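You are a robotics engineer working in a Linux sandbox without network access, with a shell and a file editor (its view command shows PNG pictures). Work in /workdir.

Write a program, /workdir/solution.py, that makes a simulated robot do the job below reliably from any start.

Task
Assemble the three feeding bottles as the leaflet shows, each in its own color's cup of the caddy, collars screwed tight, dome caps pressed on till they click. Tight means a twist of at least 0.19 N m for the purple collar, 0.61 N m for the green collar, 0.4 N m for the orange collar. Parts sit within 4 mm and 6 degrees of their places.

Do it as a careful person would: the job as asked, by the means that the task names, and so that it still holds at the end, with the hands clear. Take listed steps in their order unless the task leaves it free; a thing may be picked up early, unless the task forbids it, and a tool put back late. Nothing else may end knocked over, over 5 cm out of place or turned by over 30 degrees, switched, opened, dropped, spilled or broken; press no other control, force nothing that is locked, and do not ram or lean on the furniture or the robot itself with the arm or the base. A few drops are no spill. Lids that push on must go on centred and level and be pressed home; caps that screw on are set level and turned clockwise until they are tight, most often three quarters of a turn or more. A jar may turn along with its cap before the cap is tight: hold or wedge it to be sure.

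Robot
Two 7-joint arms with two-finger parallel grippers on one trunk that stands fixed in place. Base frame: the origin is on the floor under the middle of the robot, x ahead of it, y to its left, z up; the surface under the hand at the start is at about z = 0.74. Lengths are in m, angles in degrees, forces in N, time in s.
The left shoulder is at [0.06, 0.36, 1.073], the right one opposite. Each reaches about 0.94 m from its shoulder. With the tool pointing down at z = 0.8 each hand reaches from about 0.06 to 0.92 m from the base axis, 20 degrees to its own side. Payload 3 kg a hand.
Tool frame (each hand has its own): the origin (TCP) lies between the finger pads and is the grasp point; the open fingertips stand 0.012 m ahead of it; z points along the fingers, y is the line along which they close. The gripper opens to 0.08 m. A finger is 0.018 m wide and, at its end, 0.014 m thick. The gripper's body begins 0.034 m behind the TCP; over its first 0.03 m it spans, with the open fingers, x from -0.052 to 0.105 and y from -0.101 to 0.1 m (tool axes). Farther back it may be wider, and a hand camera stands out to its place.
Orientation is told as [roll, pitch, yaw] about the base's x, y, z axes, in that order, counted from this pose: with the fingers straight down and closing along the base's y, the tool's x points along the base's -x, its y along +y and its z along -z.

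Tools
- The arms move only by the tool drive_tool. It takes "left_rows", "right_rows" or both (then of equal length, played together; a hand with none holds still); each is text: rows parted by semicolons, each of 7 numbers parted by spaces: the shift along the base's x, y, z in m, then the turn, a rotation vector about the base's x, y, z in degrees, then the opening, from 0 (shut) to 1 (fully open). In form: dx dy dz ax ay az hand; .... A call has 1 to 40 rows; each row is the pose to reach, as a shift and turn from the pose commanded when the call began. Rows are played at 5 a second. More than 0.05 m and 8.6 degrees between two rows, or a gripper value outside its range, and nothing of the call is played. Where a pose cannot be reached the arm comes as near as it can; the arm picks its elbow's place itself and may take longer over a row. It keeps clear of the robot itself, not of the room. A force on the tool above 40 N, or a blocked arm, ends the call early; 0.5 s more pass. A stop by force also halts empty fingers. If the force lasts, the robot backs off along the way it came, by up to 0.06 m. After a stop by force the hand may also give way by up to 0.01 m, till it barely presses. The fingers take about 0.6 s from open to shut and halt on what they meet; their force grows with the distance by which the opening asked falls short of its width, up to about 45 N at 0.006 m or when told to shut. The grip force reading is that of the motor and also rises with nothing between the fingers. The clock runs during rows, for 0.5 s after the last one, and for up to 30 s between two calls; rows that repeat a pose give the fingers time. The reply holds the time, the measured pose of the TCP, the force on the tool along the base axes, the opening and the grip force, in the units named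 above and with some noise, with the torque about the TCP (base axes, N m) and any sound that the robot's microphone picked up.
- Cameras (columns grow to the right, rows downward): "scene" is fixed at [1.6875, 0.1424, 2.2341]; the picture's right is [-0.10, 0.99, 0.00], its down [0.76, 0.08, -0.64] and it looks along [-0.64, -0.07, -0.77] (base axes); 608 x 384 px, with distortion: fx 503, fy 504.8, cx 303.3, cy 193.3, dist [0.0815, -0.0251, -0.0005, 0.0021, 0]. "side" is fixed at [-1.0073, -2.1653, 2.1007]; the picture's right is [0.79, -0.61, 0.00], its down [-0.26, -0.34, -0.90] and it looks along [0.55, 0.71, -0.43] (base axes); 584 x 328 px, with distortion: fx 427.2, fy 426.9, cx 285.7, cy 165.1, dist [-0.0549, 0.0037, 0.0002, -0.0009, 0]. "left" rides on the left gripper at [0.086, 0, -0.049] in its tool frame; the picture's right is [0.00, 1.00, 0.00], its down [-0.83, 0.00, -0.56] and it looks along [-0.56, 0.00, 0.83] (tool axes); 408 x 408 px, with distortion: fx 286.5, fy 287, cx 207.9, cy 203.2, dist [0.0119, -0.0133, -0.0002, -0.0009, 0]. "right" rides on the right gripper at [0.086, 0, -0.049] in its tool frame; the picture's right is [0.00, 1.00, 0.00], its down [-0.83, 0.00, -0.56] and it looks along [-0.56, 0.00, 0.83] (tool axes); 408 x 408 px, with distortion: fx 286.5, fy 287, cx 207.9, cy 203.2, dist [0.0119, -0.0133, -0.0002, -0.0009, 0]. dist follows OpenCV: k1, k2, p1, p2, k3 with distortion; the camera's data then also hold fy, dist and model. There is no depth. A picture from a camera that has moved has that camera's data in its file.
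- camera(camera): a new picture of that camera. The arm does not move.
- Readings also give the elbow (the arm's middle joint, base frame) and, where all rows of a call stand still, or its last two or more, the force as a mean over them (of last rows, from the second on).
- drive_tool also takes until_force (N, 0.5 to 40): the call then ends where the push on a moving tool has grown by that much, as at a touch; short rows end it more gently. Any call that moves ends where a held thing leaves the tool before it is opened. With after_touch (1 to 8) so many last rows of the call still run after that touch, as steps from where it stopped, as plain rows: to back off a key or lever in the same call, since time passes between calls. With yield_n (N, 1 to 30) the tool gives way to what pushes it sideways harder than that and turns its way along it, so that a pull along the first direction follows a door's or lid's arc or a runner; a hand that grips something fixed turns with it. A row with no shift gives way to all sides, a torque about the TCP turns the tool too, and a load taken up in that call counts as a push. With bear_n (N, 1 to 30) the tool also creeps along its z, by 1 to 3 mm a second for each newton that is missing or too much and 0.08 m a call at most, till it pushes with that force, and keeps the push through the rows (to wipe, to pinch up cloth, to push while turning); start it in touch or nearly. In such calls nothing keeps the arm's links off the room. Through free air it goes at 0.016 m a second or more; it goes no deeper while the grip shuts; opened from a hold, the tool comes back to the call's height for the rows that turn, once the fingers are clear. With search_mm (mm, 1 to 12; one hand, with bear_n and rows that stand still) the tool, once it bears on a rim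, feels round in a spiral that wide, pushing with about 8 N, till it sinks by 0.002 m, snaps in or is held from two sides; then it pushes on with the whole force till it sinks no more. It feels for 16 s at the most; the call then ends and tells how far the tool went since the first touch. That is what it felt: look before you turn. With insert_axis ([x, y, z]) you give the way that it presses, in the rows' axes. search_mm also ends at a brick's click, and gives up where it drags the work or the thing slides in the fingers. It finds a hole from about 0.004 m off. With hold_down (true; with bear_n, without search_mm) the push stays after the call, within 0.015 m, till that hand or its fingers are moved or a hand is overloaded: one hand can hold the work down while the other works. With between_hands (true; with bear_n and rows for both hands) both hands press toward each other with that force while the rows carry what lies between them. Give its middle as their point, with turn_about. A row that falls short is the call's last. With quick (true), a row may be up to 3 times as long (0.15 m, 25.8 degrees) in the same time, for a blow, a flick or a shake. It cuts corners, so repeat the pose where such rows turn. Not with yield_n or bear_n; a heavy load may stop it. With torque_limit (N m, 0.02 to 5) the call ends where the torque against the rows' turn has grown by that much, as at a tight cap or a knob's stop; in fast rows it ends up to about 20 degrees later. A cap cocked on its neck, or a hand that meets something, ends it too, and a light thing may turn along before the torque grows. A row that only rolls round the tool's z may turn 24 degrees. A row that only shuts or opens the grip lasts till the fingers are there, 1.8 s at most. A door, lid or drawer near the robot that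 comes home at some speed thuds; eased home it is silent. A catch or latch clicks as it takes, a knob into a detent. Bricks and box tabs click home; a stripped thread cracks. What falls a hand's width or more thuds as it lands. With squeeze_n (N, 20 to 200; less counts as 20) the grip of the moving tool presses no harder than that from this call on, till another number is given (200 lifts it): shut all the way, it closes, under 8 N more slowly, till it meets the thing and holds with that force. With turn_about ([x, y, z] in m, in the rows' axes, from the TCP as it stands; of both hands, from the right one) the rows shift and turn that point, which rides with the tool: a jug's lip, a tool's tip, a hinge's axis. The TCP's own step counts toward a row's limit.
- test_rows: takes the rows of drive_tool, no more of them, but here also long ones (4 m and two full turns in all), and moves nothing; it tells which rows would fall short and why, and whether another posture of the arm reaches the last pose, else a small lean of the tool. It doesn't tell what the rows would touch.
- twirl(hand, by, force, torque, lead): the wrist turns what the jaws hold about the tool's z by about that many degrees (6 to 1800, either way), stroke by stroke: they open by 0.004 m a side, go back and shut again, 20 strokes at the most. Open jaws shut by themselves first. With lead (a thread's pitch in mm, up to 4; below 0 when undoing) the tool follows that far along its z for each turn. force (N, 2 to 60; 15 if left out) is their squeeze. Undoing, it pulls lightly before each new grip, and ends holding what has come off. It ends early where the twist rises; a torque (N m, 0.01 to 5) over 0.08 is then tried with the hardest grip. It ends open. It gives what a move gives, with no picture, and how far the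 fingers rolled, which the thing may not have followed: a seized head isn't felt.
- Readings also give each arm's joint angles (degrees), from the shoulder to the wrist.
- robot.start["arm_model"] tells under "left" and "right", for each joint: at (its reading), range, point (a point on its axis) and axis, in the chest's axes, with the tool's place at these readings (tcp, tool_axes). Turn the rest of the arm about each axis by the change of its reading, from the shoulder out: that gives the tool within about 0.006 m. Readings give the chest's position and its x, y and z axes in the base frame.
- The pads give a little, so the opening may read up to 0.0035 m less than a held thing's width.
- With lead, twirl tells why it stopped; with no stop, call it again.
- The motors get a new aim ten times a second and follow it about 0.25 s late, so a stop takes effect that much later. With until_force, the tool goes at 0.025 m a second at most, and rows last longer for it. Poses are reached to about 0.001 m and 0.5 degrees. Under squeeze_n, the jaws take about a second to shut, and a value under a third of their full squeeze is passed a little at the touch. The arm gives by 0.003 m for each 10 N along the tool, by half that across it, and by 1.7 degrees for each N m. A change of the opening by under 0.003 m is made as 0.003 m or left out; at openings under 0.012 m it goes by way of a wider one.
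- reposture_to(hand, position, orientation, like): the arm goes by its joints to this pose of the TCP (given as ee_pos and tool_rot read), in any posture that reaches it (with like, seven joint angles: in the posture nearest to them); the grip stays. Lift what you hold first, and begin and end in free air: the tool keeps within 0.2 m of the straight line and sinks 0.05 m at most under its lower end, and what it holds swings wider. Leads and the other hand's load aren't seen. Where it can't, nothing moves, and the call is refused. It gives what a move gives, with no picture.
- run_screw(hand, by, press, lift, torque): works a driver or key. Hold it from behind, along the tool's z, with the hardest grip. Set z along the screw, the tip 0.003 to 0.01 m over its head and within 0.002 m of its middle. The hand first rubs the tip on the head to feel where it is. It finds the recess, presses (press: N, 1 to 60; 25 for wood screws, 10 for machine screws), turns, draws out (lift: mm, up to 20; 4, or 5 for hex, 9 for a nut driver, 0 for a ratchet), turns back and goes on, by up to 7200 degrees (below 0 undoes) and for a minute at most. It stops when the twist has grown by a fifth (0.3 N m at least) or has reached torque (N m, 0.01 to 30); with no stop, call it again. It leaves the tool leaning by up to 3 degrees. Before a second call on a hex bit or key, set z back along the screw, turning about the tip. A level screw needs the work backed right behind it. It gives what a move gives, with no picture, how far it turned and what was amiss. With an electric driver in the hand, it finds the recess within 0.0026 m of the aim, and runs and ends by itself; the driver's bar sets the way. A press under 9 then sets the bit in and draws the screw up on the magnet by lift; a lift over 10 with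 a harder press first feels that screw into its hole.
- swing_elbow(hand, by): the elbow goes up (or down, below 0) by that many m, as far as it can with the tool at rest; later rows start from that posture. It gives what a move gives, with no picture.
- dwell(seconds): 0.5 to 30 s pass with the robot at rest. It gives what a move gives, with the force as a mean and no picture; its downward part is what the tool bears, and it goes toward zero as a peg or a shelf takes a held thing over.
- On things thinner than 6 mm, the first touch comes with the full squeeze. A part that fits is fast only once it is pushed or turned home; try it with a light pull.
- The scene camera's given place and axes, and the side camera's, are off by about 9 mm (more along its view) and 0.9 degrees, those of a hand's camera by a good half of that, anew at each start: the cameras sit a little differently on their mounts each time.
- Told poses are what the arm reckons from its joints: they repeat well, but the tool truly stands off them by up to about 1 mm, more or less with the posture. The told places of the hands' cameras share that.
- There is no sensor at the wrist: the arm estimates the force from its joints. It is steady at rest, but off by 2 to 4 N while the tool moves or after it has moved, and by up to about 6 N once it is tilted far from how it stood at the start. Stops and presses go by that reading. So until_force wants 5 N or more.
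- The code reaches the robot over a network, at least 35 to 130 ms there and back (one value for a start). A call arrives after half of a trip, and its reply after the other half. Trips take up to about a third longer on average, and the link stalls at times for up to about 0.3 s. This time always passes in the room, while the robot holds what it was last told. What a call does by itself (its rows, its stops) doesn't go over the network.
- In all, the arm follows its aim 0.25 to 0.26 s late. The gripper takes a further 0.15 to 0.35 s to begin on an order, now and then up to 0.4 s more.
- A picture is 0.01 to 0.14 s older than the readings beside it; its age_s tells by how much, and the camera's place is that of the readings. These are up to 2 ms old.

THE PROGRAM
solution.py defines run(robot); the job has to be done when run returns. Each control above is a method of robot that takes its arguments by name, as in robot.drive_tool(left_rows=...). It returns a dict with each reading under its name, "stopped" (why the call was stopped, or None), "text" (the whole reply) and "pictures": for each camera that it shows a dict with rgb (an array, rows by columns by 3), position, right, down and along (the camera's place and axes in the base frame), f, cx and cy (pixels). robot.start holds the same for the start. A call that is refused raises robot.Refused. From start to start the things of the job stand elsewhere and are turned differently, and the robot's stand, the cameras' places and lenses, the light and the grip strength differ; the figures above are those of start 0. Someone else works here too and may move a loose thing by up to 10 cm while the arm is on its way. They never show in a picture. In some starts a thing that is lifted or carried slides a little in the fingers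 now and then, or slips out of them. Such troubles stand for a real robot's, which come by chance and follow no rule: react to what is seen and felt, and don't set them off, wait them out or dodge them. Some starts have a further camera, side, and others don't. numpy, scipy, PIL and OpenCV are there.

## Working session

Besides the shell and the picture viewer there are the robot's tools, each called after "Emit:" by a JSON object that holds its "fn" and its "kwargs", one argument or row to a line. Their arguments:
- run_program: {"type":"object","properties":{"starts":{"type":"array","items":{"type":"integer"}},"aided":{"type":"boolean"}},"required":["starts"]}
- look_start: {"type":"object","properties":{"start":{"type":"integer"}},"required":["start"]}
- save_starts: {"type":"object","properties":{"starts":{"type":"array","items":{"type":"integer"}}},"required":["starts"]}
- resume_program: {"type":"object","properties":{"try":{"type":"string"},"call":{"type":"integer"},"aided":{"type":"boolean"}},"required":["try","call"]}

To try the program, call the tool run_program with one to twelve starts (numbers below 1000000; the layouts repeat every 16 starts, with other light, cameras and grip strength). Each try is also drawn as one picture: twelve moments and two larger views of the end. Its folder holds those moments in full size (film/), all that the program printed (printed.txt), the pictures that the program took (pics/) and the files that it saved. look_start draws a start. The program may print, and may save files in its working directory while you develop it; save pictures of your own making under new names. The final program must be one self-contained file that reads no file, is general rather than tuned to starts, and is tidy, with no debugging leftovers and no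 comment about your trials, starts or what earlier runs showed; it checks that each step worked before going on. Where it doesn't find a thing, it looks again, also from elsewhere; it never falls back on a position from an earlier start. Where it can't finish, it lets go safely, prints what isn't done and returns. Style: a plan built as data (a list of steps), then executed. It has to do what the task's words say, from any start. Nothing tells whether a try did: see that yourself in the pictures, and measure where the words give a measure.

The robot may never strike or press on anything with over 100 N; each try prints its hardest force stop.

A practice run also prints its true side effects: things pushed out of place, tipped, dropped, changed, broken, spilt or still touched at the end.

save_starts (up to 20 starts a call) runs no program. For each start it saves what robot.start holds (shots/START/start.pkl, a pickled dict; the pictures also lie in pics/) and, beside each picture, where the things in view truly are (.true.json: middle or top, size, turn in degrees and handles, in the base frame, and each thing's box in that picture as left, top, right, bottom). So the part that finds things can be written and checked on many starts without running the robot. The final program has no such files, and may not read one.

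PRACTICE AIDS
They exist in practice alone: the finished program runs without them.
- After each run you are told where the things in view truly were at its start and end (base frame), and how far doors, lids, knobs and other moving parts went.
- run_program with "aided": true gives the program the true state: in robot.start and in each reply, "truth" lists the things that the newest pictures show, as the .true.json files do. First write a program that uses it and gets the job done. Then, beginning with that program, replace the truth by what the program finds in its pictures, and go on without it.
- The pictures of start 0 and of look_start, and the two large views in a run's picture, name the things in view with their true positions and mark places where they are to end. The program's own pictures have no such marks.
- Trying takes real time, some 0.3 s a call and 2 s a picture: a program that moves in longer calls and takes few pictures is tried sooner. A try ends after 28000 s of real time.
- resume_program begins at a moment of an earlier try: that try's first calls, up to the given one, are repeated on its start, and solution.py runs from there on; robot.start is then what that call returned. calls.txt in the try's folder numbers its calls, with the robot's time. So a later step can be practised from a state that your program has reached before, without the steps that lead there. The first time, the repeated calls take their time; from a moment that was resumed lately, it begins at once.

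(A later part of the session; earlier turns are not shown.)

Emit:
{"fn": "run_program", "kwargs": {
  "starts": [300,301,302,303,304,305,306,307,308,309,310,311]
}}

```text
start 300: the program ran to its end; ended at 998 s after 650 calls; force stops 0; side effects: none; picture: runs/045_start300/film.png
truly, at the start (base frame, m): bottle caddy middle [0.656, -0.051, 0.758], turned 0.0 degrees; purple feeding bottle middle [0.653, 0.134, 0.793], turned -139.0 degrees; bottle nipple middle [0.411, -0.227, 0.762], turned -66.0 degrees; green feeding bottle middle [0.476, -0.122, 0.793], turned -5.0 degrees; bottle nipple middle [0.673, 0.293, 0.762], turned 34.0 degrees; orange feeding bottle middle [0.789, 0.205, 0.793], turned -12.0 degrees; bottle nipple middle [0.676, -0.213, 0.762], turned 50.0 degrees; purple collar middle [0.774, -0.448, 0.752], turned 45.0 degrees; purple dome cap middle [0.437, -0.007, 0.76], turned -74.0 degrees; green collar middle [0.458, 0.113, 0.752], turned -38.0 degrees; green dome cap middle [0.348, -0.34, 0.76], turned -96.0 degrees; orange collar middle [0.5, -0.264, 0.752], turned 78.0 degrees; orange dome cap middle [0.581, -0.21, 0.76], turned 2.0 degrees
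truly, at the end (base frame, m): bottle caddy middle [0.658, -0.049, 0.758], turned 0.0 degrees; purple feeding bottle middle [0.573, -0.05, 0.802], turned -131.0 degrees; bottle nipple middle [0.572, -0.05, 0.872], turned -32.0 degrees; green feeding bottle middle [0.657, -0.05, 0.802], turned 138.0 degrees; bottle nipple middle [0.744, -0.049, 0.872], turned 152.0 degrees; orange feeding bottle middle [0.744, -0.048, 0.802], turned 105.0 degrees; bottle nipple middle [0.657, -0.05, 0.872], turned -151.0 degrees; purple collar middle [0.573, -0.05, 0.856], turned -99.0 degrees; purple dome cap middle [0.573, -0.05, 0.882], turned -86.0 degrees; green collar middle [0.657, -0.05, 0.856], turned -112.0 degrees; green dome cap middle [0.657, -0.05, 0.882], turned -77.0 degrees; orange collar middle [0.744, -0.048, 0.856], turned 9.0 degrees; orange dome cap middle [0.744, -0.048, 0.882], turned 10.0 degrees
Done.

start 301: the program ran to its end; ended at 1065 s after 672 calls; force stops 0; side effects: none; picture: runs/045_start301/film.png
truly, at the start (base frame, m): bottle caddy middle [0.69, -0.09, 0.758], turned -90.0 degrees; purple feeding bottle middle [0.575, -0.1, 0.793], turned -162.0 degrees; bottle nipple middle [0.512, -0.185, 0.762], turned -112.0 degrees; green feeding bottle middle [0.584, -0.332, 0.793], turned -168.0 degrees; bottle nipple middle [0.783, -0.089, 0.762], turned 1.0 degrees; orange feeding bottle middle [0.673, 0.186, 0.793], turned -25.0 degrees; bottle nipple middle [0.586, -0.211, 0.762], turned 77.0 degrees; purple collar middle [0.723, -0.361, 0.752], turned 77.0 degrees; purple dome cap middle [0.48, -0.016, 0.76], turned 121.0 degrees; green collar middle [0.363, -0.004, 0.752], turned -138.0 degrees; green dome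 cap middle [0.471, -0.439, 0.76], turned 2.0 degrees; orange collar middle [0.639, -0.459, 0.752], turned 89.0 degrees; orange dome cap middle [0.399, -0.18, 0.76], turned 40.0 degrees
truly, at the end (base frame, m): bottle caddy middle [0.689, -0.09, 0.758], turned -90.0 degrees; purple feeding bottle middle [0.689, -0.004, 0.802], turned -32.0 degrees; bottle nipple middle [0.689, -0.176, 0.872], turned 36.0 degrees; green feeding bottle middle [0.69, -0.091, 0.802], turned -104.0 degrees; bottle nipple middle [0.688, -0.005, 0.872], turned 153.0 degrees; orange feeding bottle middle [0.69, -0.175, 0.802], turned 101.0 degrees; bottle nipple middle [0.69, -0.09, 0.872], turned 126.0 degrees; purple collar middle [0.689, -0.004, 0.856], turned 16.0 degrees; purple dome cap middle [0.689, -0.004, 0.882], turned 110.0 degrees; green collar middle [0.69, -0.091, 0.856], turned 40.0 degrees; green dome cap middle [0.69, -0.091, 0.882], turned 36.0 degrees; orange collar middle [0.69, -0.175, 0.856], turned 44.0 degrees; orange dome cap middle [0.69, -0.175, 0.882], turned 40.0 degrees
green dome clicked on: the fingers do not hold the green dome
Done.

start 302: the program ran to its end; ended at 1408 s after 902 calls; force stops 0; side effects: none; picture: runs/045_start302/film.png
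truly, at the start (base frame, m): bottle caddy middle [0.499, 0.056, 0.758], turned -179.0 degrees; purple feeding bottle middle [0.705, 0.183, 0.793], turned 95.0 degrees; bottle nipple middle [0.688, -0.183, 0.762], turned 31.0 degrees; green feeding bottle middle [0.582, -0.187, 0.793], turned -69.0 degrees; bottle nipple middle [0.717, 0.048, 0.762], turned -30.0 degrees; orange feeding bottle middle [0.731, 0.451, 0.793], turned -113.0 degrees; bottle nipple middle [0.744, -0.05, 0.762], turned 60.0 degrees; purple collar middle [0.751, -0.269, 0.752], turned 86.0 degrees; purple dome cap middle [0.5, 0.189, 0.76], turned 48.0 degrees; green collar middle [0.93, 0.331, 0.752], turned -47.0 degrees; green dome cap middle [0.768, -0.141, 0.76], turned 114.0 degrees; orange collar middle [0.583, -0.325, 0.752], turned -11.0 degrees; orange dome cap middle [0.811, 0.348, 0.76], turned 8.0 degrees
truly, at the end (base frame, m): bottle caddy middle [0.5, 0.055, 0.758], turned -178.0 degrees; purple feeding bottle middle [0.585, 0.059, 0.802], turned -138.0 degrees; bottle nipple middle [0.414, 0.053, 0.872], turned -162.0 degrees; green feeding bottle middle [0.5, 0.054, 0.802], turned 91.0 degrees; bottle nipple middle [0.585, 0.06, 0.872], turned 118.0 degrees; orange feeding bottle middle [0.414, 0.052, 0.802], turned -32.0 degrees; bottle nipple middle [0.501, 0.054, 0.872], turned -147.0 degrees; purple collar middle [0.585, 0.059, 0.856], turned 26.0 degrees; purple dome cap middle [0.585, 0.059, 0.882], turned 60.0 degrees; green collar middle [0.5, 0.054, 0.856], turned 132.0 degrees; green dome cap middle [0.5, 0.054, 0.882], turned 141.0 degrees; orange collar middle [0.414, 0.052, 0.856], turned -55.0 degrees; orange dome cap middle [0.414, 0.052, 0.882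], turned -32.0 degrees
bottle on the orange cup: stopped in row 4 (left hand): the held thing left the tool; the commanded pose is now the measured one
bottle on the orange cup: stopped in row 4 (left hand): the held thing left the tool; the commanded pose is now the measured one
collar on the purple cup: stopped in row 4 (right hand): the held thing left the tool; the commanded pose is now the measured one
collar on the green cup: something on the table has been moved
collar on the orange cup: stopped in row 3 (right hand): the held thing left the tool; the commanded pose is now the measured one
Done.

start 303: the program ran to its end; ended at 1065 s after 678 calls; force stops 0; side effects: none; picture: runs/045_start303/film.png
truly, at the start (base frame, m): bottle caddy middle [0.685, -0.051, 0.758], turned -90.0 degrees; purple feeding bottle middle [0.862, 0.24, 0.793], turned -55.0 degrees; bottle nipple middle [0.566, 0.025, 0.762], turned -170.0 degrees; green feeding bottle middle [0.697, -0.447, 0.793], turned 157.0 degrees; bottle nipple middle [0.443, 0.023, 0.762], turned 176.0 degrees; orange feeding bottle middle [0.398, 0.209, 0.793], turned 169.0 degrees; bottle nipple middle [0.43, -0.202, 0.762], turned -87.0 degrees; purple collar middle [0.673, -0.287, 0.752], turned 73.0 degrees; purple dome cap middle [0.69, 0.19, 0.76], turned 112.0 degrees; green collar middle [0.547, 0.21, 0.752], turned 34.0 degrees; green dome cap middle [0.518, -0.095, 0.76], turned -147.0 degrees; orange collar middle [0.519, -0.222, 0.752], turned -16.0 degrees; orange dome cap middle [0.596, 0.363, 0.76], turned 122.0 degrees; leaflet middle [0.917, -0.05, 0.873], turned -90.0 degrees
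truly, at the end (base frame, m): bottle caddy middle [0.683, -0.052, 0.758], turned -91.0 degrees; purple feeding bottle middle [0.683, 0.034, 0.802], turned 16.0 degrees; bottle nipple middle [0.683, 0.034, 0.872], turned -73.0 degrees; green feeding bottle middle [0.683, -0.053, 0.802], turned -24.0 degrees; bottle nipple middle [0.683, -0.135, 0.872], turned -61.0 degrees; orange feeding bottle middle [0.682, -0.135, 0.802], turned -68.0 degrees; bottle nipple middle [0.683, -0.053, 0.872], turned 61.0 degrees; purple collar middle [0.683, 0.034, 0.856], turned 10.0 degrees; purple dome cap middle [0.683, 0.034, 0.882], turned 102.0 degrees; green collar middle [0.683, -0.053, 0.856], turned -83.0 degrees; green dome cap middle [0.683, -0.053, 0.882], turned -149.0 degrees; orange collar middle [0.682, -0.135, 0.856], turned -93.0 degrees; orange dome cap middle [0.682, -0.135, 0.882], turned 82.0 degrees
nipple on the green cup: something on the table has been moved
Done.

start 304: the program ran to its end; ended at 1082 s after 697 calls; force stops 0; side effects: none; picture: runs/045_start304/film.png
truly, at the start (base frame, m): bottle caddy middle [0.682, -0.078, 0.758], turned -102.0 degrees; purple feeding bottle middle [0.669, 0.267, 0.793], turned 149.0 degrees; bottle nipple middle [0.441, -0.01, 0.762], turned -59.0 degrees; green feeding bottle middle [0.532, -0.329, 0.793], turned 37.0 degrees; bottle nipple middle [0.529, 0.16, 0.762], turned 173.0 degrees; orange feeding bottle middle [0.631, 0.386, 0.793], turned 165.0 degrees; bottle nipple middle [0.474, -0.155, 0.762], turned -87.0 degrees; purple collar middle [0.863, -0.267, 0.752], turned -164.0 degrees; purple dome cap middle [0.605, 0.172, 0.76], turned -12.0 degrees; green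 collar middle [0.708, 0.176, 0.752], turned -33.0 degrees; green dome cap middle [0.664, -0.326, 0.76], turned 128.0 degrees; orange collar middle [0.389, -0.326, 0.752], turned -81.0 degrees; orange dome cap middle [0.567, -0.058, 0.76], turned 15.0 degrees; leaflet middle [0.918, 0.014, 0.873], turned -94.0 degrees
truly, at the end (base frame, m): bottle caddy middle [0.683, -0.078, 0.758], turned -102.0 degrees; purple feeding bottle middle [0.699, 0.005, 0.802], turned -144.0 degrees; bottle nipple middle [0.666, -0.161, 0.872], turned 64.0 degrees; green feeding bottle middle [0.682, -0.079, 0.802], turned -168.0 degrees; bottle nipple middle [0.699, 0.004, 0.872], turned -102.0 degrees; orange feeding bottle middle [0.665, -0.16, 0.802], turned -111.0 degrees; bottle nipple middle [0.681, -0.079, 0.872], turned 43.0 degrees; purple collar middle [0.699, 0.005, 0.856], turned 107.0 degrees; purple dome cap middle [0.699, 0.005, 0.882], turned -21.0 degrees; green collar middle [0.682, -0.079, 0.856], turned -151.0 degrees; green dome cap middle [0.682, -0.079, 0.882], turned 149.0 degrees; orange collar middle [0.665, -0.16, 0.856], turned -145.0 degrees; orange dome cap middle [0.665, -0.16, 0.882], turned 14.0 degrees
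green collar tight: stopped in row 5 (left hand): the held thing left the tool; the commanded pose is now the measured one
Done.

start 305: the program ran to its end; ended at 1044 s after 656 calls; force stops 0; side effects: none; picture: runs/045_start305/film.png
truly, at the start (base frame, m): bottle caddy middle [0.713, 0.005, 0.758], turned -101.0 degrees; purple feeding bottle middle [0.601, 0.236, 0.793], turned -83.0 degrees; bottle nipple middle [0.44, -0.191, 0.762], turned -79.0 degrees; green feeding bottle middle [0.677, -0.269, 0.793], turned -176.0 degrees; bottle nipple middle [0.556, -0.012, 0.762], turned 144.0 degrees; orange feeding bottle middle [0.737, 0.198, 0.793], turned -93.0 degrees; bottle nipple middle [0.629, -0.177, 0.762], turned 44.0 degrees; purple collar middle [0.53, -0.211, 0.752], turned -79.0 degrees; purple dome cap middle [0.442, 0.124, 0.76], turned 144.0 degrees; green collar middle [0.498, 0.229, 0.752], turned -3.0 degrees; green dome cap middle [0.726, -0.179, 0.76], turned -27.0 degrees; orange collar middle [0.764, -0.329, 0.752], turned -59.0 degrees; orange dome cap middle [0.6, 0.088, 0.76], turned -15.0 degrees; leaflet middle [0.902, 0.075, 0.873], turned -88.0 degrees
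truly, at the end (base frame, m): bottle caddy middle [0.714, 0.005, 0.758], turned -101.0 degrees; purple feeding bottle middle [0.729, 0.089, 0.802], turned 44.0 degrees; bottle nipple middle [0.696, -0.079, 0.872], turned -69.0 degrees; green feeding bottle middle [0.713, 0.004, 0.802], turned -43.0 degrees; bottle nipple middle [0.728, 0.089, 0.872], turned -65.0 degrees; orange feeding bottle middle [0.697, -0.078, 0.802], turned -95.0 degrees; bottle nipple middle [0.713, 0.004, 0.872], turned 166.0 degrees; purple collar middle [0.729, 0.089, 0.856], turned -170.0 degrees; purple dome cap middle [0.729, 0.089, 0.882], turned 154.0 degrees; green collar middle [0.713, 0.004, 0.856], turned -150.0 degrees; green dome cap middle [0.713, 0.004, 0.882], turned -63.0 degrees; orange collar middle [0.697, -0.078, 0.856], turned 142.0 degrees; orange dome cap middle [0.697, -0.078, 0.882], turned -31.0 degrees
nipple on the orange cup: something on the table has been moved
Done.

start 306: the program ran to its end; ended at 1540 s after 966 calls; force stops 0; side effects: none; picture: runs/045_start306/film.png
truly, at the start (base frame, m): bottle caddy middle [0.853, 0.124, 0.758], turned 93.0 degrees; purple feeding bottle middle [0.673, -0.052, 0.793], turned 84.0 degrees; bottle nipple middle [0.801, -0.319, 0.762], turned 15.0 degrees; green feeding bottle middle [0.846, -0.233, 0.793], turned 133.0 degrees; bottle nipple middle [0.718, 0.056, 0.762], turned -118.0 degrees; orange feeding bottle middle [0.584, 0.135, 0.793], turned -172.0 degrees; bottle nipple middle [0.726, -0.386, 0.762], turned -61.0 degrees; purple collar middle [0.501, 0.006, 0.752], turned 0.0 degrees; purple dome cap middle [0.805, 0.385, 0.76], turned 148.0 degrees; green collar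 middle [0.675, 0.335, 0.752], turned 29.0 degrees; green dome cap middle [0.651, -0.185, 0.76], turned 160.0 degrees; orange collar middle [0.719, -0.295, 0.752], turned -51.0 degrees; orange dome cap middle [0.668, 0.152, 0.76], turned 96.0 degrees
truly, at the end (base frame, m): bottle caddy middle [0.799, 0.116, 0.758], turned 70.0 degrees; purple feeding bottle middle [0.769, 0.035, 0.802], turned -123.0 degrees; green feeding bottle middle [0.797, 0.117, 0.802], turned -87.0 degrees; orange feeding bottle middle [0.828, 0.196, 0.802], turned 1.0 degrees; bottle nipple middle [0.828, 0.195, 0.872], turned 161.0 degrees; purple collar middle [0.769, 0.035, 0.856], turned -115.0 degrees; purple dome cap middle [0.769, 0.035, 0.882], turned 121.0 degrees; green collar middle [0.797, 0.117, 0.856], turned -36.0 degrees; green dome cap middle [0.797, 0.117, 0.882], turned -147.0 degrees; orange collar middle [0.828, 0.196, 0.856], turned -88.0 degrees; orange dome cap middle [0.828, 0.196, 0.882], turned 123.0 degrees
caddy within reach: something on the table has been moved
caddy within reach: the caddy has not come near enough
collar on the orange cup: the orange collar does not sit right
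green dome clicked on: stopped in row 5 (left hand): the held thing left the tool; the commanded pose is now the measured one
Done.

start 307: the program ran to its end; ended at 1404 s after 905 calls; force stops 0; side effects: none; picture: runs/045_start307/film.png
truly, at the start (base frame, m): bottle caddy middle [0.681, -0.172, 0.758], turned -84.0 degrees; purple feeding bottle middle [0.744, 0.092, 0.793], turned -164.0 degrees; bottle nipple middle [0.718, -0.362, 0.762], turned 42.0 degrees; green feeding bottle middle [0.686, -0.515, 0.793], turned -111.0 degrees; bottle nipple middle [0.538, -0.016, 0.762], turned 2.0 degrees; orange feeding bottle middle [0.843, 0.145, 0.793], turned -161.0 degrees; bottle nipple middle [0.546, -0.268, 0.762], turned 157.0 degrees; purple collar middle [0.453, -0.533, 0.752], turned 51.0 degrees; purple dome cap middle [0.504, -0.095, 0.76], turned 162.0 degrees; green collar middle [0.561, 0.112, 0.752], turned -116.0 degrees; green dome cap middle [0.414, -0.114, 0.76], turned -127.0 degrees; orange collar middle [0.842, -0.485, 0.752], turned -44.0 degrees; orange dome cap middle [0.456, -0.255, 0.76], turned -61.0 degrees; leaflet middle [0.915, -0.16, 0.873], turned -91.0 degrees
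truly, at the end (base frame, m): bottle caddy middle [0.682, -0.172, 0.758], turned -84.0 degrees; purple feeding bottle middle [0.671, -0.086, 0.802], turned -52.0 degrees; bottle nipple middle [0.69, -0.257, 0.872], turned -99.0 degrees; green feeding bottle middle [0.682, -0.173, 0.802], turned 74.0 degrees; bottle nipple middle [0.672, -0.086, 0.872], turned 127.0 degrees; orange feeding bottle middle [0.69, -0.256, 0.802], turned -26.0 degrees; bottle nipple middle [0.682, -0.172, 0.872], turned -33.0 degrees; purple collar middle [0.671, -0.086, 0.856], turned 28.0 degrees; purple dome cap middle [0.671, -0.086, 0.882], turned -179.0 degrees; green collar middle [0.682, -0.173, 0.856], turned 152.0 degrees; green dome cap middle [0.682, -0.173, 0.882], turned -158.0 degrees; orange collar middle [0.69, -0.256, 0.856], turned -76.0 degrees; orange dome cap middle [0.69, -0.256, 0.882], turned -96.0 degrees
bottle on the purple cup: stopped in row 3 (left hand): the held thing left the tool; the commanded pose is now the measured one
bottle on the purple cup: stopped in row 8 (left hand): the held thing left the tool; the commanded pose is now the measured one
purple dome clicked on: something on the table has been moved
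green dome clicked on: the green dome has not clicked
Done.

start 308: the program ran to its end; ended at 1201 s after 748 calls; force stops 0; side effects: none; picture: runs/045_start308/film.png
truly, at the start (base frame, m): bottle caddy middle [0.466, 0.156, 0.758], turned 134.0 degrees; purple feeding bottle middle [0.608, -0.04, 0.793], turned 103.0 degrees; bottle nipple middle [0.558, -0.269, 0.762], turned -179.0 degrees; green feeding bottle middle [0.85, -0.298, 0.793], turned 36.0 degrees; bottle nipple middle [0.65, 0.194, 0.762], turned -34.0 degrees; orange feeding bottle middle [0.774, 0.34, 0.793], turned 39.0 degrees; bottle nipple middle [0.602, -0.118, 0.762], turned 71.0 degrees; purple collar middle [0.436, -0.244, 0.752], turned -71.0 degrees; purple dome cap middle [0.616, 0.344, 0.76], turned 145.0 degrees; green collar middle [0.409, 0.337, 0.752], turned -49.0 degrees; green dome cap middle [0.659, -0.229, 0.76], turned 65.0 degrees; orange collar middle [0.693, -0.416, 0.752], turned 52.0 degrees; orange dome cap middle [0.343, -0.106, 0.76], turned -172.0 degrees; leaflet middle [0.895, 0.047, 0.873], turned -88.0 degrees
truly, at the end (base frame, m): bottle caddy middle [0.467, 0.156, 0.758], turned 134.0 degrees; purple feeding bottle middle [0.525, 0.094, 0.802], turned 142.0 degrees; bottle nipple middle [0.407, 0.216, 0.872], turned -9.0 degrees; green feeding bottle middle [0.467, 0.155, 0.802], turned -114.0 degrees; bottle nipple middle [0.525, 0.094, 0.872], turned -24.0 degrees; orange feeding bottle middle [0.407, 0.216, 0.802], turned 156.0 degrees; bottle nipple middle [0.468, 0.155, 0.872], turned -25.0 degrees; purple collar middle [0.525, 0.094, 0.856], turned 173.0 degrees; purple dome cap middle [0.525, 0.094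, 0.882], turned 117.0 degrees; green collar middle [0.467, 0.155, 0.856], turned -101.0 degrees; green dome cap middle [0.467, 0.155, 0.882], turned 118.0 degrees; orange collar middle [0.407, 0.216, 0.856], turned 10.0 degrees; orange dome cap middle [0.407, 0.216, 0.882], turned -136.0 degrees
nipple on the green cup: stopped in row 5 (right hand): the held thing left the tool; the commanded pose is now the measured one
purple collar tight: stopped in row 1 (right hand): the held thing left the tool; the commanded pose is now the measured one
Done.

start 309: the program ran to its end; ended at 1018 s after 669 calls; force stops 0; side effects: none; picture: runs/045_start309/film.png
truly, at the start (base frame, m): bottle caddy middle [0.708, -0.162, 0.758], turned -86.0 degrees; purple feeding bottle middle [0.524, 0.257, 0.793], turned -48.0 degrees; bottle nipple middle [0.801, -0.292, 0.762], turned 97.0 degrees; green feeding bottle middle [0.585, -0.207, 0.793], turned -152.0 degrees; bottle nipple middle [0.599, -0.096, 0.762], turned 144.0 degrees; orange feeding bottle middle [0.689, 0.163, 0.793], turned 26.0 degrees; bottle nipple middle [0.48, 0.004, 0.762], turned -89.0 degrees; purple collar middle [0.454, -0.232, 0.752], turned 154.0 degrees; purple dome cap middle [0.708, 0.035, 0.76], turned 12.0 degrees; green collar middle [0.531, 0.164, 0.752], turned -91.0 degrees; green dome cap middle [0.586, -0.465, 0.76], turned -78.0 degrees; orange collar middle [0.721, -0.437, 0.752], turned 162.0 degrees; orange dome cap middle [0.443, -0.118, 0.76], turned -2.0 degrees
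truly, at the end (base frame, m): bottle caddy middle [0.707, -0.162, 0.758], turned -86.0 degrees; purple feeding bottle middle [0.701, -0.079, 0.802], turned 68.0 degrees; bottle nipple middle [0.714, -0.248, 0.872], turned -158.0 degrees; green feeding bottle middle [0.708, -0.162, 0.802], turned -51.0 degrees; bottle nipple middle [0.701, -0.078, 0.872], turned -68.0 degrees; orange feeding bottle middle [0.714, -0.247, 0.802], turned 146.0 degrees; bottle nipple middle [0.708, -0.162, 0.872], turned 1.0 degrees; purple collar middle [0.701, -0.079, 0.856], turned 70.0 degrees; purple dome cap middle [0.701, -0.079, 0.882], turned -6.0 degrees; green collar middle [0.708, -0.162, 0.856], turned -179.0 degrees; green dome cap middle [0.708, -0.162, 0.882], turned -30.0 degrees; orange collar middle [0.714, -0.247, 0.856], turned 127.0 degrees; orange dome cap middle [0.714, -0.247, 0.882], turned -5.0 degrees
Done.

start 310: the program ran to its end; ended at 1026 s after 667 calls; force stops 0; side effects: none; picture: runs/045_start310/film.png
truly, at the start (base frame, m): bottle caddy middle [0.39, -0.136, 0.758], turned 30.0 degrees; purple feeding bottle middle [0.578, 0.162, 0.793], turned 92.0 degrees; bottle nipple middle [0.591, -0.338, 0.762], turned 52.0 degrees; green feeding bottle middle [0.607, -0.184, 0.793], turned -173.0 degrees; bottle nipple middle [0.757, 0.001, 0.762], turned -34.0 degrees; orange feeding bottle middle [0.482, 0.202, 0.793], turned -40.0 degrees; bottle nipple middle [0.664, -0.499, 0.762], turned 157.0 degrees; purple collar middle [0.754, -0.086, 0.752], turned 139.0 degrees; purple dome cap middle [0.631, -0.026, 0.76], turned 137.0 degrees; green collar middle [0.511, 0.054, 0.752], turned 124.0 degrees; green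 dome cap middle [0.671, -0.28, 0.76], turned 25.0 degrees; orange collar middle [0.583, -0.451, 0.752], turned 60.0 degrees; orange dome cap middle [0.737, 0.142, 0.76], turned 98.0 degrees; leaflet middle [0.925, -0.118, 0.873], turned -92.0 degrees
truly, at the end (base frame, m): bottle caddy middle [0.39, -0.136, 0.758], turned 30.0 degrees; purple feeding bottle middle [0.316, -0.178, 0.802], turned 72.0 degrees; green feeding bottle middle [0.391, -0.136, 0.802], turned -10.0 degrees; orange feeding bottle middle [0.464, -0.092, 0.802], turned -7.0 degrees; purple collar middle [0.316, -0.178, 0.856], turned -23.0 degrees; purple dome cap middle [0.316, -0.178, 0.882], turned 141.0 degrees; green collar middle [0.391, -0.136, 0.856], turned 43.0 degrees; green dome cap middle [0.391, -0.136, 0.882], turned 51.0 degrees; orange collar middle [0.464, -0.092, 0.856], turned -41.0 degrees; orange dome cap middle [0.464, -0.092, 0.882], turned 87.0 degrees
orange collar tight: the orange collar is not tight
Done.

start 311: the program ran to its end; ended at 1051 s after 683 calls; force stops 0; side effects: none; picture: runs/045_start311/film.png
truly, at the start (base frame, m): bottle caddy middle [0.715, -0.095, 0.758], turned -90.0 degrees; purple feeding bottle middle [0.624, 0.242, 0.793], turned -17.0 degrees; bottle nipple middle [0.694, -0.376, 0.762], turned 12.0 degrees; green feeding bottle middle [0.356, -0.265, 0.793], turned -13.0 degrees; bottle nipple middle [0.756, 0.252, 0.762], turned -42.0 degrees; orange feeding bottle middle [0.75, 0.134, 0.793], turned -179.0 degrees; bottle nipple middle [0.562, -0.345, 0.762], turned -59.0 degrees; purple collar middle [0.736, -0.295, 0.752], turned -91.0 degrees; purple dome cap middle [0.611, -0.197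, 0.76], turned -48.0 degrees; green collar middle [0.615, 0.081, 0.752], turned 148.0 degrees; green dome cap middle [0.502, -0.123, 0.76], turned -23.0 degrees; orange collar middle [0.846, -0.355, 0.752], turned 111.0 degrees; orange dome cap middle [0.532, 0.169, 0.76], turned -102.0 degrees; leaflet middle [0.934, -0.022, 0.873], turned -93.0 degrees
truly, at the end (base frame, m): bottle caddy middle [0.717, -0.094, 0.758], turned -90.0 degrees; purple feeding bottle middle [0.716, -0.008, 0.802], turned 104.0 degrees; bottle nipple middle [0.716, -0.179, 0.872], turned -177.0 degrees; green feeding bottle middle [0.715, -0.095, 0.802], turned 138.0 degrees; bottle nipple middle [0.716, -0.009, 0.872], turned 74.0 degrees; orange feeding bottle middle [0.716, -0.178, 0.802], turned -59.0 degrees; bottle nipple middle [0.716, -0.096, 0.872], turned 117.0 degrees; purple collar middle [0.716, -0.008, 0.856], turned -105.0 degrees; purple dome cap middle [0.716, -0.008, 0.882], turned -37.0 degrees; green collar middle [0.715, -0.095, 0.856], turned 32.0 degrees; green dome cap middle [0.715, -0.095, 0.882], turned -28.0 degrees; orange collar middle [0.716, -0.178, 0.856], turned 65.0 degrees; orange dome cap middle [0.716, -0.178, 0.882], turned -115.0 degrees
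bottle on the orange cup: stopped in row 4 (right hand): the held thing left the tool; the commanded pose is now the measured one
Done.
```

```bash
cd /workdir/runs; ls 045_start306 045_start306/pics | head -24 | tr '\n' ' '; echo; sed -n '30,75p' 045_start306/calls.txt | cut -c1-130
```

```text
045_start306: calls.txt film film.png pics printed.txt solution.py  045_start306/pics: 000_left.json 000_left.png 000_right.json 000_right.png 000_scene.json 000_scene.png 000_side.json 000_side.png 004_left.json 004_left.png 005_right.json 005_right.png 008_left.json 008_left.png 009_right.json 
30 49.2 s drive_tool
31 50.9 s drive_tool
32 51.0 s camera
33 53.0 s drive_tool
34 53.9 s drive_tool
35 54.0 s camera
36 56.1 s drive_tool
37 57.5 s drive_tool
38 58.5 s drive_tool
39 58.5 s camera
40 66.7 s drive_tool
41 66.7 s camera
42 71.0 s drive_tool
43 72.3 s drive_tool
44 73.7 s drive_tool
45 75.0 s drive_tool
46 75.1 s camera
47 76.3 s drive_tool
48 80.6 s drive_tool
49 82.4 s drive_tool
50 82.4 s camera
51 82.5 s camera
52 85.7 s drive_tool
53 85.7 s camera
54 85.8 s camera
55 90.6 s drive_tool
56 91.5 s drive_tool
57 91.6 s camera
58 91.7 s camera
59 94.6 s drive_tool
60 96.7 s reposture_to
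61 101.2 s drive_tool
62 102.2 s drive_tool
63 103.1 s drive_tool
64 103.2 s camera
65 105.2 s drive_tool
66 106.3 s drive_tool
67 106.3 s camera
68 108.5 s drive_tool
69 109.9 s drive_tool
70 111.2 s drive_tool
71 111.3 s camera
72 117.8 s drive_tool
73 117.8 s camera
74 122.7 s drive_tool
75 124.0 s drive_tool
```

View /workdir/runs/045_start306/film.png

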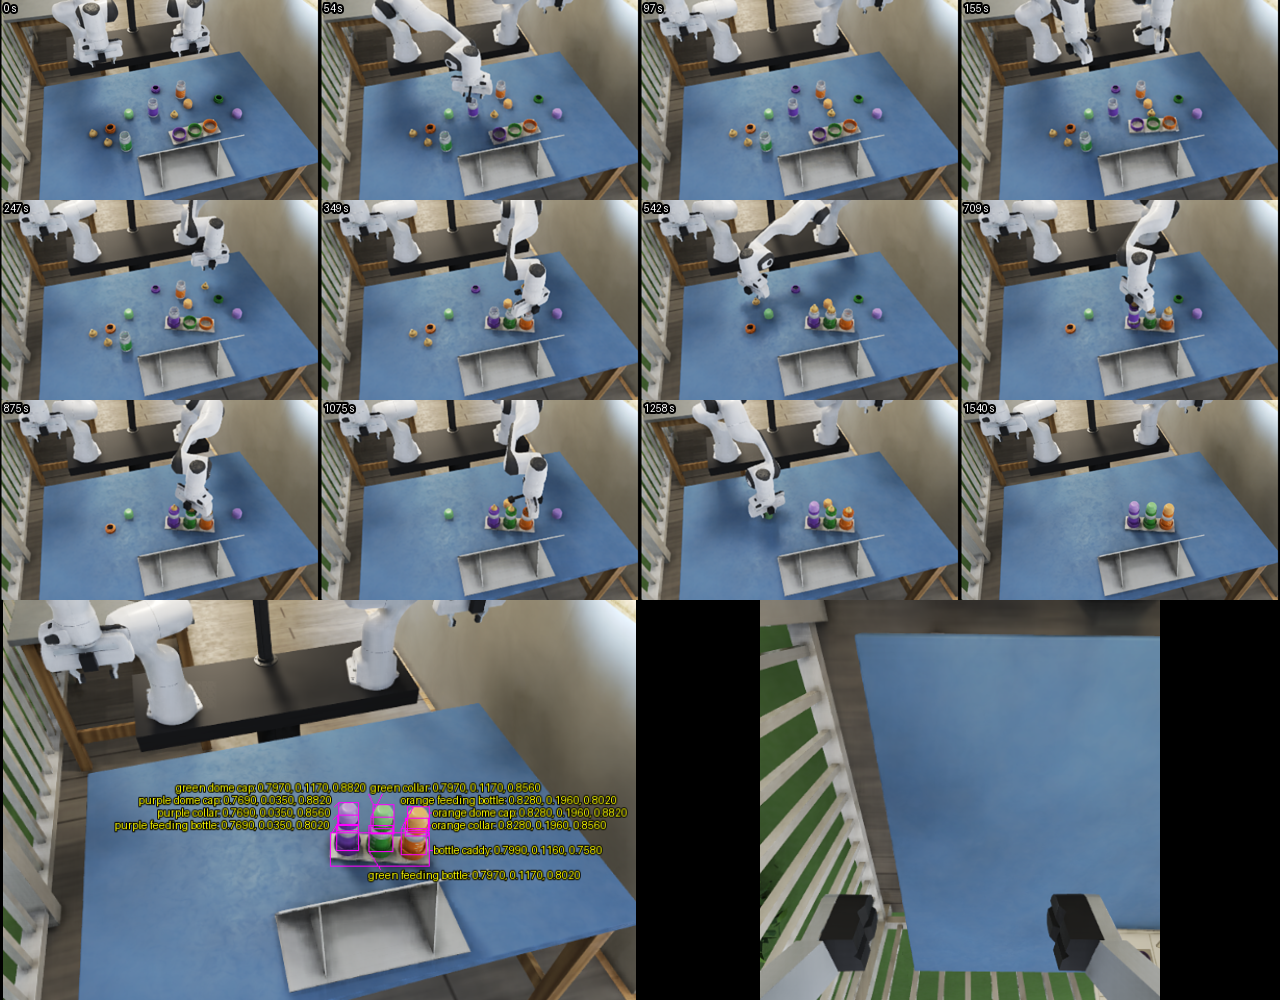

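```bash
cd /workdir; ls; ls dev dev/src; wc -l dev/src/*; grep -n "def bring_caddy" -A 150 dev/src/60_job.py
```

```text
dev
pics
runs
shots
solution.py
start0
v
dev:
E.sh
L.sh
R.sh
S.sh
T.py
base.py
caps.py
col.py
d1.py
d2.py
d3.py
e.py
e1.py
e10.py
e11.py
e12.py
e13.py
e14.py
e15.py
e2.py
e3.py
e4.py
e5.py
e6.py
e7.py
e8.py
e9.py
ed.py
errs.py
hook.py
ik.py
lay.py
mk.sh
mont.py
mounts.pkl
mounts2.pkl
off.py
p1.txt
p2.txt
plan.py
plan2.py
rec.py
scores.py
sh.py
shape.py
shape2.py
smoke.py
src
src_029
src_035
src_039
src_043
src_045
strokes.py
t1.py
t2.py
t3.py
t4.py
t5.py
t6.py
t7.py
t8.py
t9.py
tile.py

dev/src:
00_head.py
10_motion.py
20_shapes.py
30_view.py
40_find.py
50_space.py
60_job.py
70_plan.py
    30 dev/src/00_head.py
   238 dev/src/10_motion.py
   205 dev/src/20_shapes.py
   217 dev/src/30_view.py
   231 dev/src/40_find.py
   154 dev/src/50_space.py
  1017 dev/src/60_job.py
    68 dev/src/70_plan.py
  2160 total
976:    def bring_caddy(self):
977-        """Slide the caddy nearer, by as little as will do, if a cup is out of reach."""
978-        if all(self.serving(cup.base, SPARE_REACH) for cup in self.cups):
979-            return
980-        middle, options = self.cups[1].base, []
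981-        along = bearing(self.cups[2].base - self.cups[0].base)
982-        for far, way, turn in itertools.product(
983-                (0.02, 0.035, 0.045, 0.07, 0.10, 0.14), range(120, 241, 10), range(-24, 25, 4)):
984-            row = [Thing('cup', cup.colour, middle + far * heading(way)
985-                         + (k - 1) * CUP_PITCH * heading(along + turn))
986-                   for k, cup in enumerate(self.cups)]
987-            slack = min(max(arm.slack(pose_at(cup.base, TABLE + 0.16, 0.0)) for arm in self.arms)
988-                        for cup in row)
989-            if slack > SPARE_REACH + 0.005:
990-                blocking = [thing for thing in self.loose
991-                            if plate_distance(row, thing.base) < thing.shape.radius + 0.006]
992-                cost = ((far > 0.05) + 0.1 * len(blocking) + far + abs(turn) / 500
993-                        - 6.0 * min(slack, 0.02))
994-                options.append((cost, row, turn, blocking))
995-        if not options:
996-            raise Setback('the caddy cannot be brought within reach')
997-        _, row, turn, blocking = min(options, key=lambda option: option[0])
998-        for thing in blocking:
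999-            self.shift(thing, self.arms)
1000-        for k in (1, 0, 2):
1001-            arm, pose = self.any_grasp(self.cups[k]) or (None, None)
1002-            if arm and arm.reaches(pose + [*(row[k].base - self.cups[k].base), turn, 0.0]):
1003-                break
1004-        else:
1005-            raise Setback('the caddy cannot be reached')
1006-        self.take(arm, self.cups[k], pose, FIRM)
1007-        arm.load = []
1008-        shift = row[k].base - self.cups[k].base
1009-        self.mover.move(arm, arm.pose + [*shift, turn, 0.0], step=0.005, turn=2.0)
1010-        self.let_go(arm)
1011-        self.cups = row
1012-        self.rise(arm, TABLE + 0.2)
1013-        if not self.find_caddy([self.look(arm)]):
1014-            raise Setback('the caddy is not where it should be')
1015-        if not all(self.serving(cup.base, SPARE_REACH) for cup in self.cups):
1016-            raise Setback('the caddy has not come near enough')
1017-
```

```bash
cd /workdir; cat dev/src/70_plan.py; cat runs/045_start306/printed.txt
```

```text
# ---------------------------------------------------------------------------- the plan

ATTEMPTS = 8


@dataclass(frozen=True)
class Step:
    aim: str                  # what is true once the step is done
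    call: tuple               # the method of Job that does it, and its arguments
    colour: str = None        # the bottle whose later steps build on it


def build_plan():
    """The steps in the order of the leaflet."""
    def seat(kind, colour):
        return Step(f'{kind} on the {colour} cup', ('seat', kind, colour), colour)

    plan = [Step('cameras aligned', ('align_cameras',)),
            Step('caddy within reach', ('bring_caddy',))]
    for colour in COLOURS:
        plan += [Step(f'room round the {colour} cup', ('make_room', colour)),
                 seat('bottle', colour)]
    plan += [seat('nipple', colour) for colour in COLOURS]
    for colour in COLOURS:
        plan += [seat('collar', colour),
                 Step(f'{colour} collar screwed down', ('run_down', colour), colour),
                 Step(f'{colour} collar tight', ('tighten', colour), colour)]
    plan += [Step(f'{colour} dome clicked on', ('cap', colour), colour) for colour in COLOURS]
    return plan


def next_step(plan, done, tries):
    """The first step that does not hold, leaving out what builds on a step given up."""
    stuck = set()
    for step in plan:
        if step.call not in done and not (step.colour and step.colour in stuck):
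            if tries[step] < ATTEMPTS:
                return step
            stuck.add(step.colour)
    return None


def attempt(job, aim, action, *arguments):
    """Run one action of the job. True if it worked."""
    try:
        getattr(job, action)(*arguments)
    except (Setback, job.robot.Refused, ValueError, LookupError) as trouble:
        print(f'{aim}: {trouble}')
        return False
    return True


def run(robot):
    job, plan, tries = Job(robot), build_plan(), Counter()
    if not any(attempt(job, 'looking round', 'survey') for _ in range(2)):
        print('Not done: everything.')
        return
    while step := next_step(plan, job.done, tries):
        tries[step] += 1
        if attempt(job, step.aim, *step.call):
            job.done.add(step.call)
        else:
            any(attempt(job, 'recovering', 'recover') for _ in range(2))
    for arm in job.arms:
        attempt(job, 'clearing the hands', 'free_hand', arm)
    undone = [step.aim for step in plan if step.call not in job.done]
    print('Not done: ' + '; '.join(undone) if undone else 'Done.')
caddy within reach: something on the table has been moved
caddy within reach: the caddy has not come near enough
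collar on the orange cup: the orange collar does not sit right
green dome clicked on: stopped in row 5 (left hand): the held thing left the tool; the commanded pose is now the measured one
Done.
```

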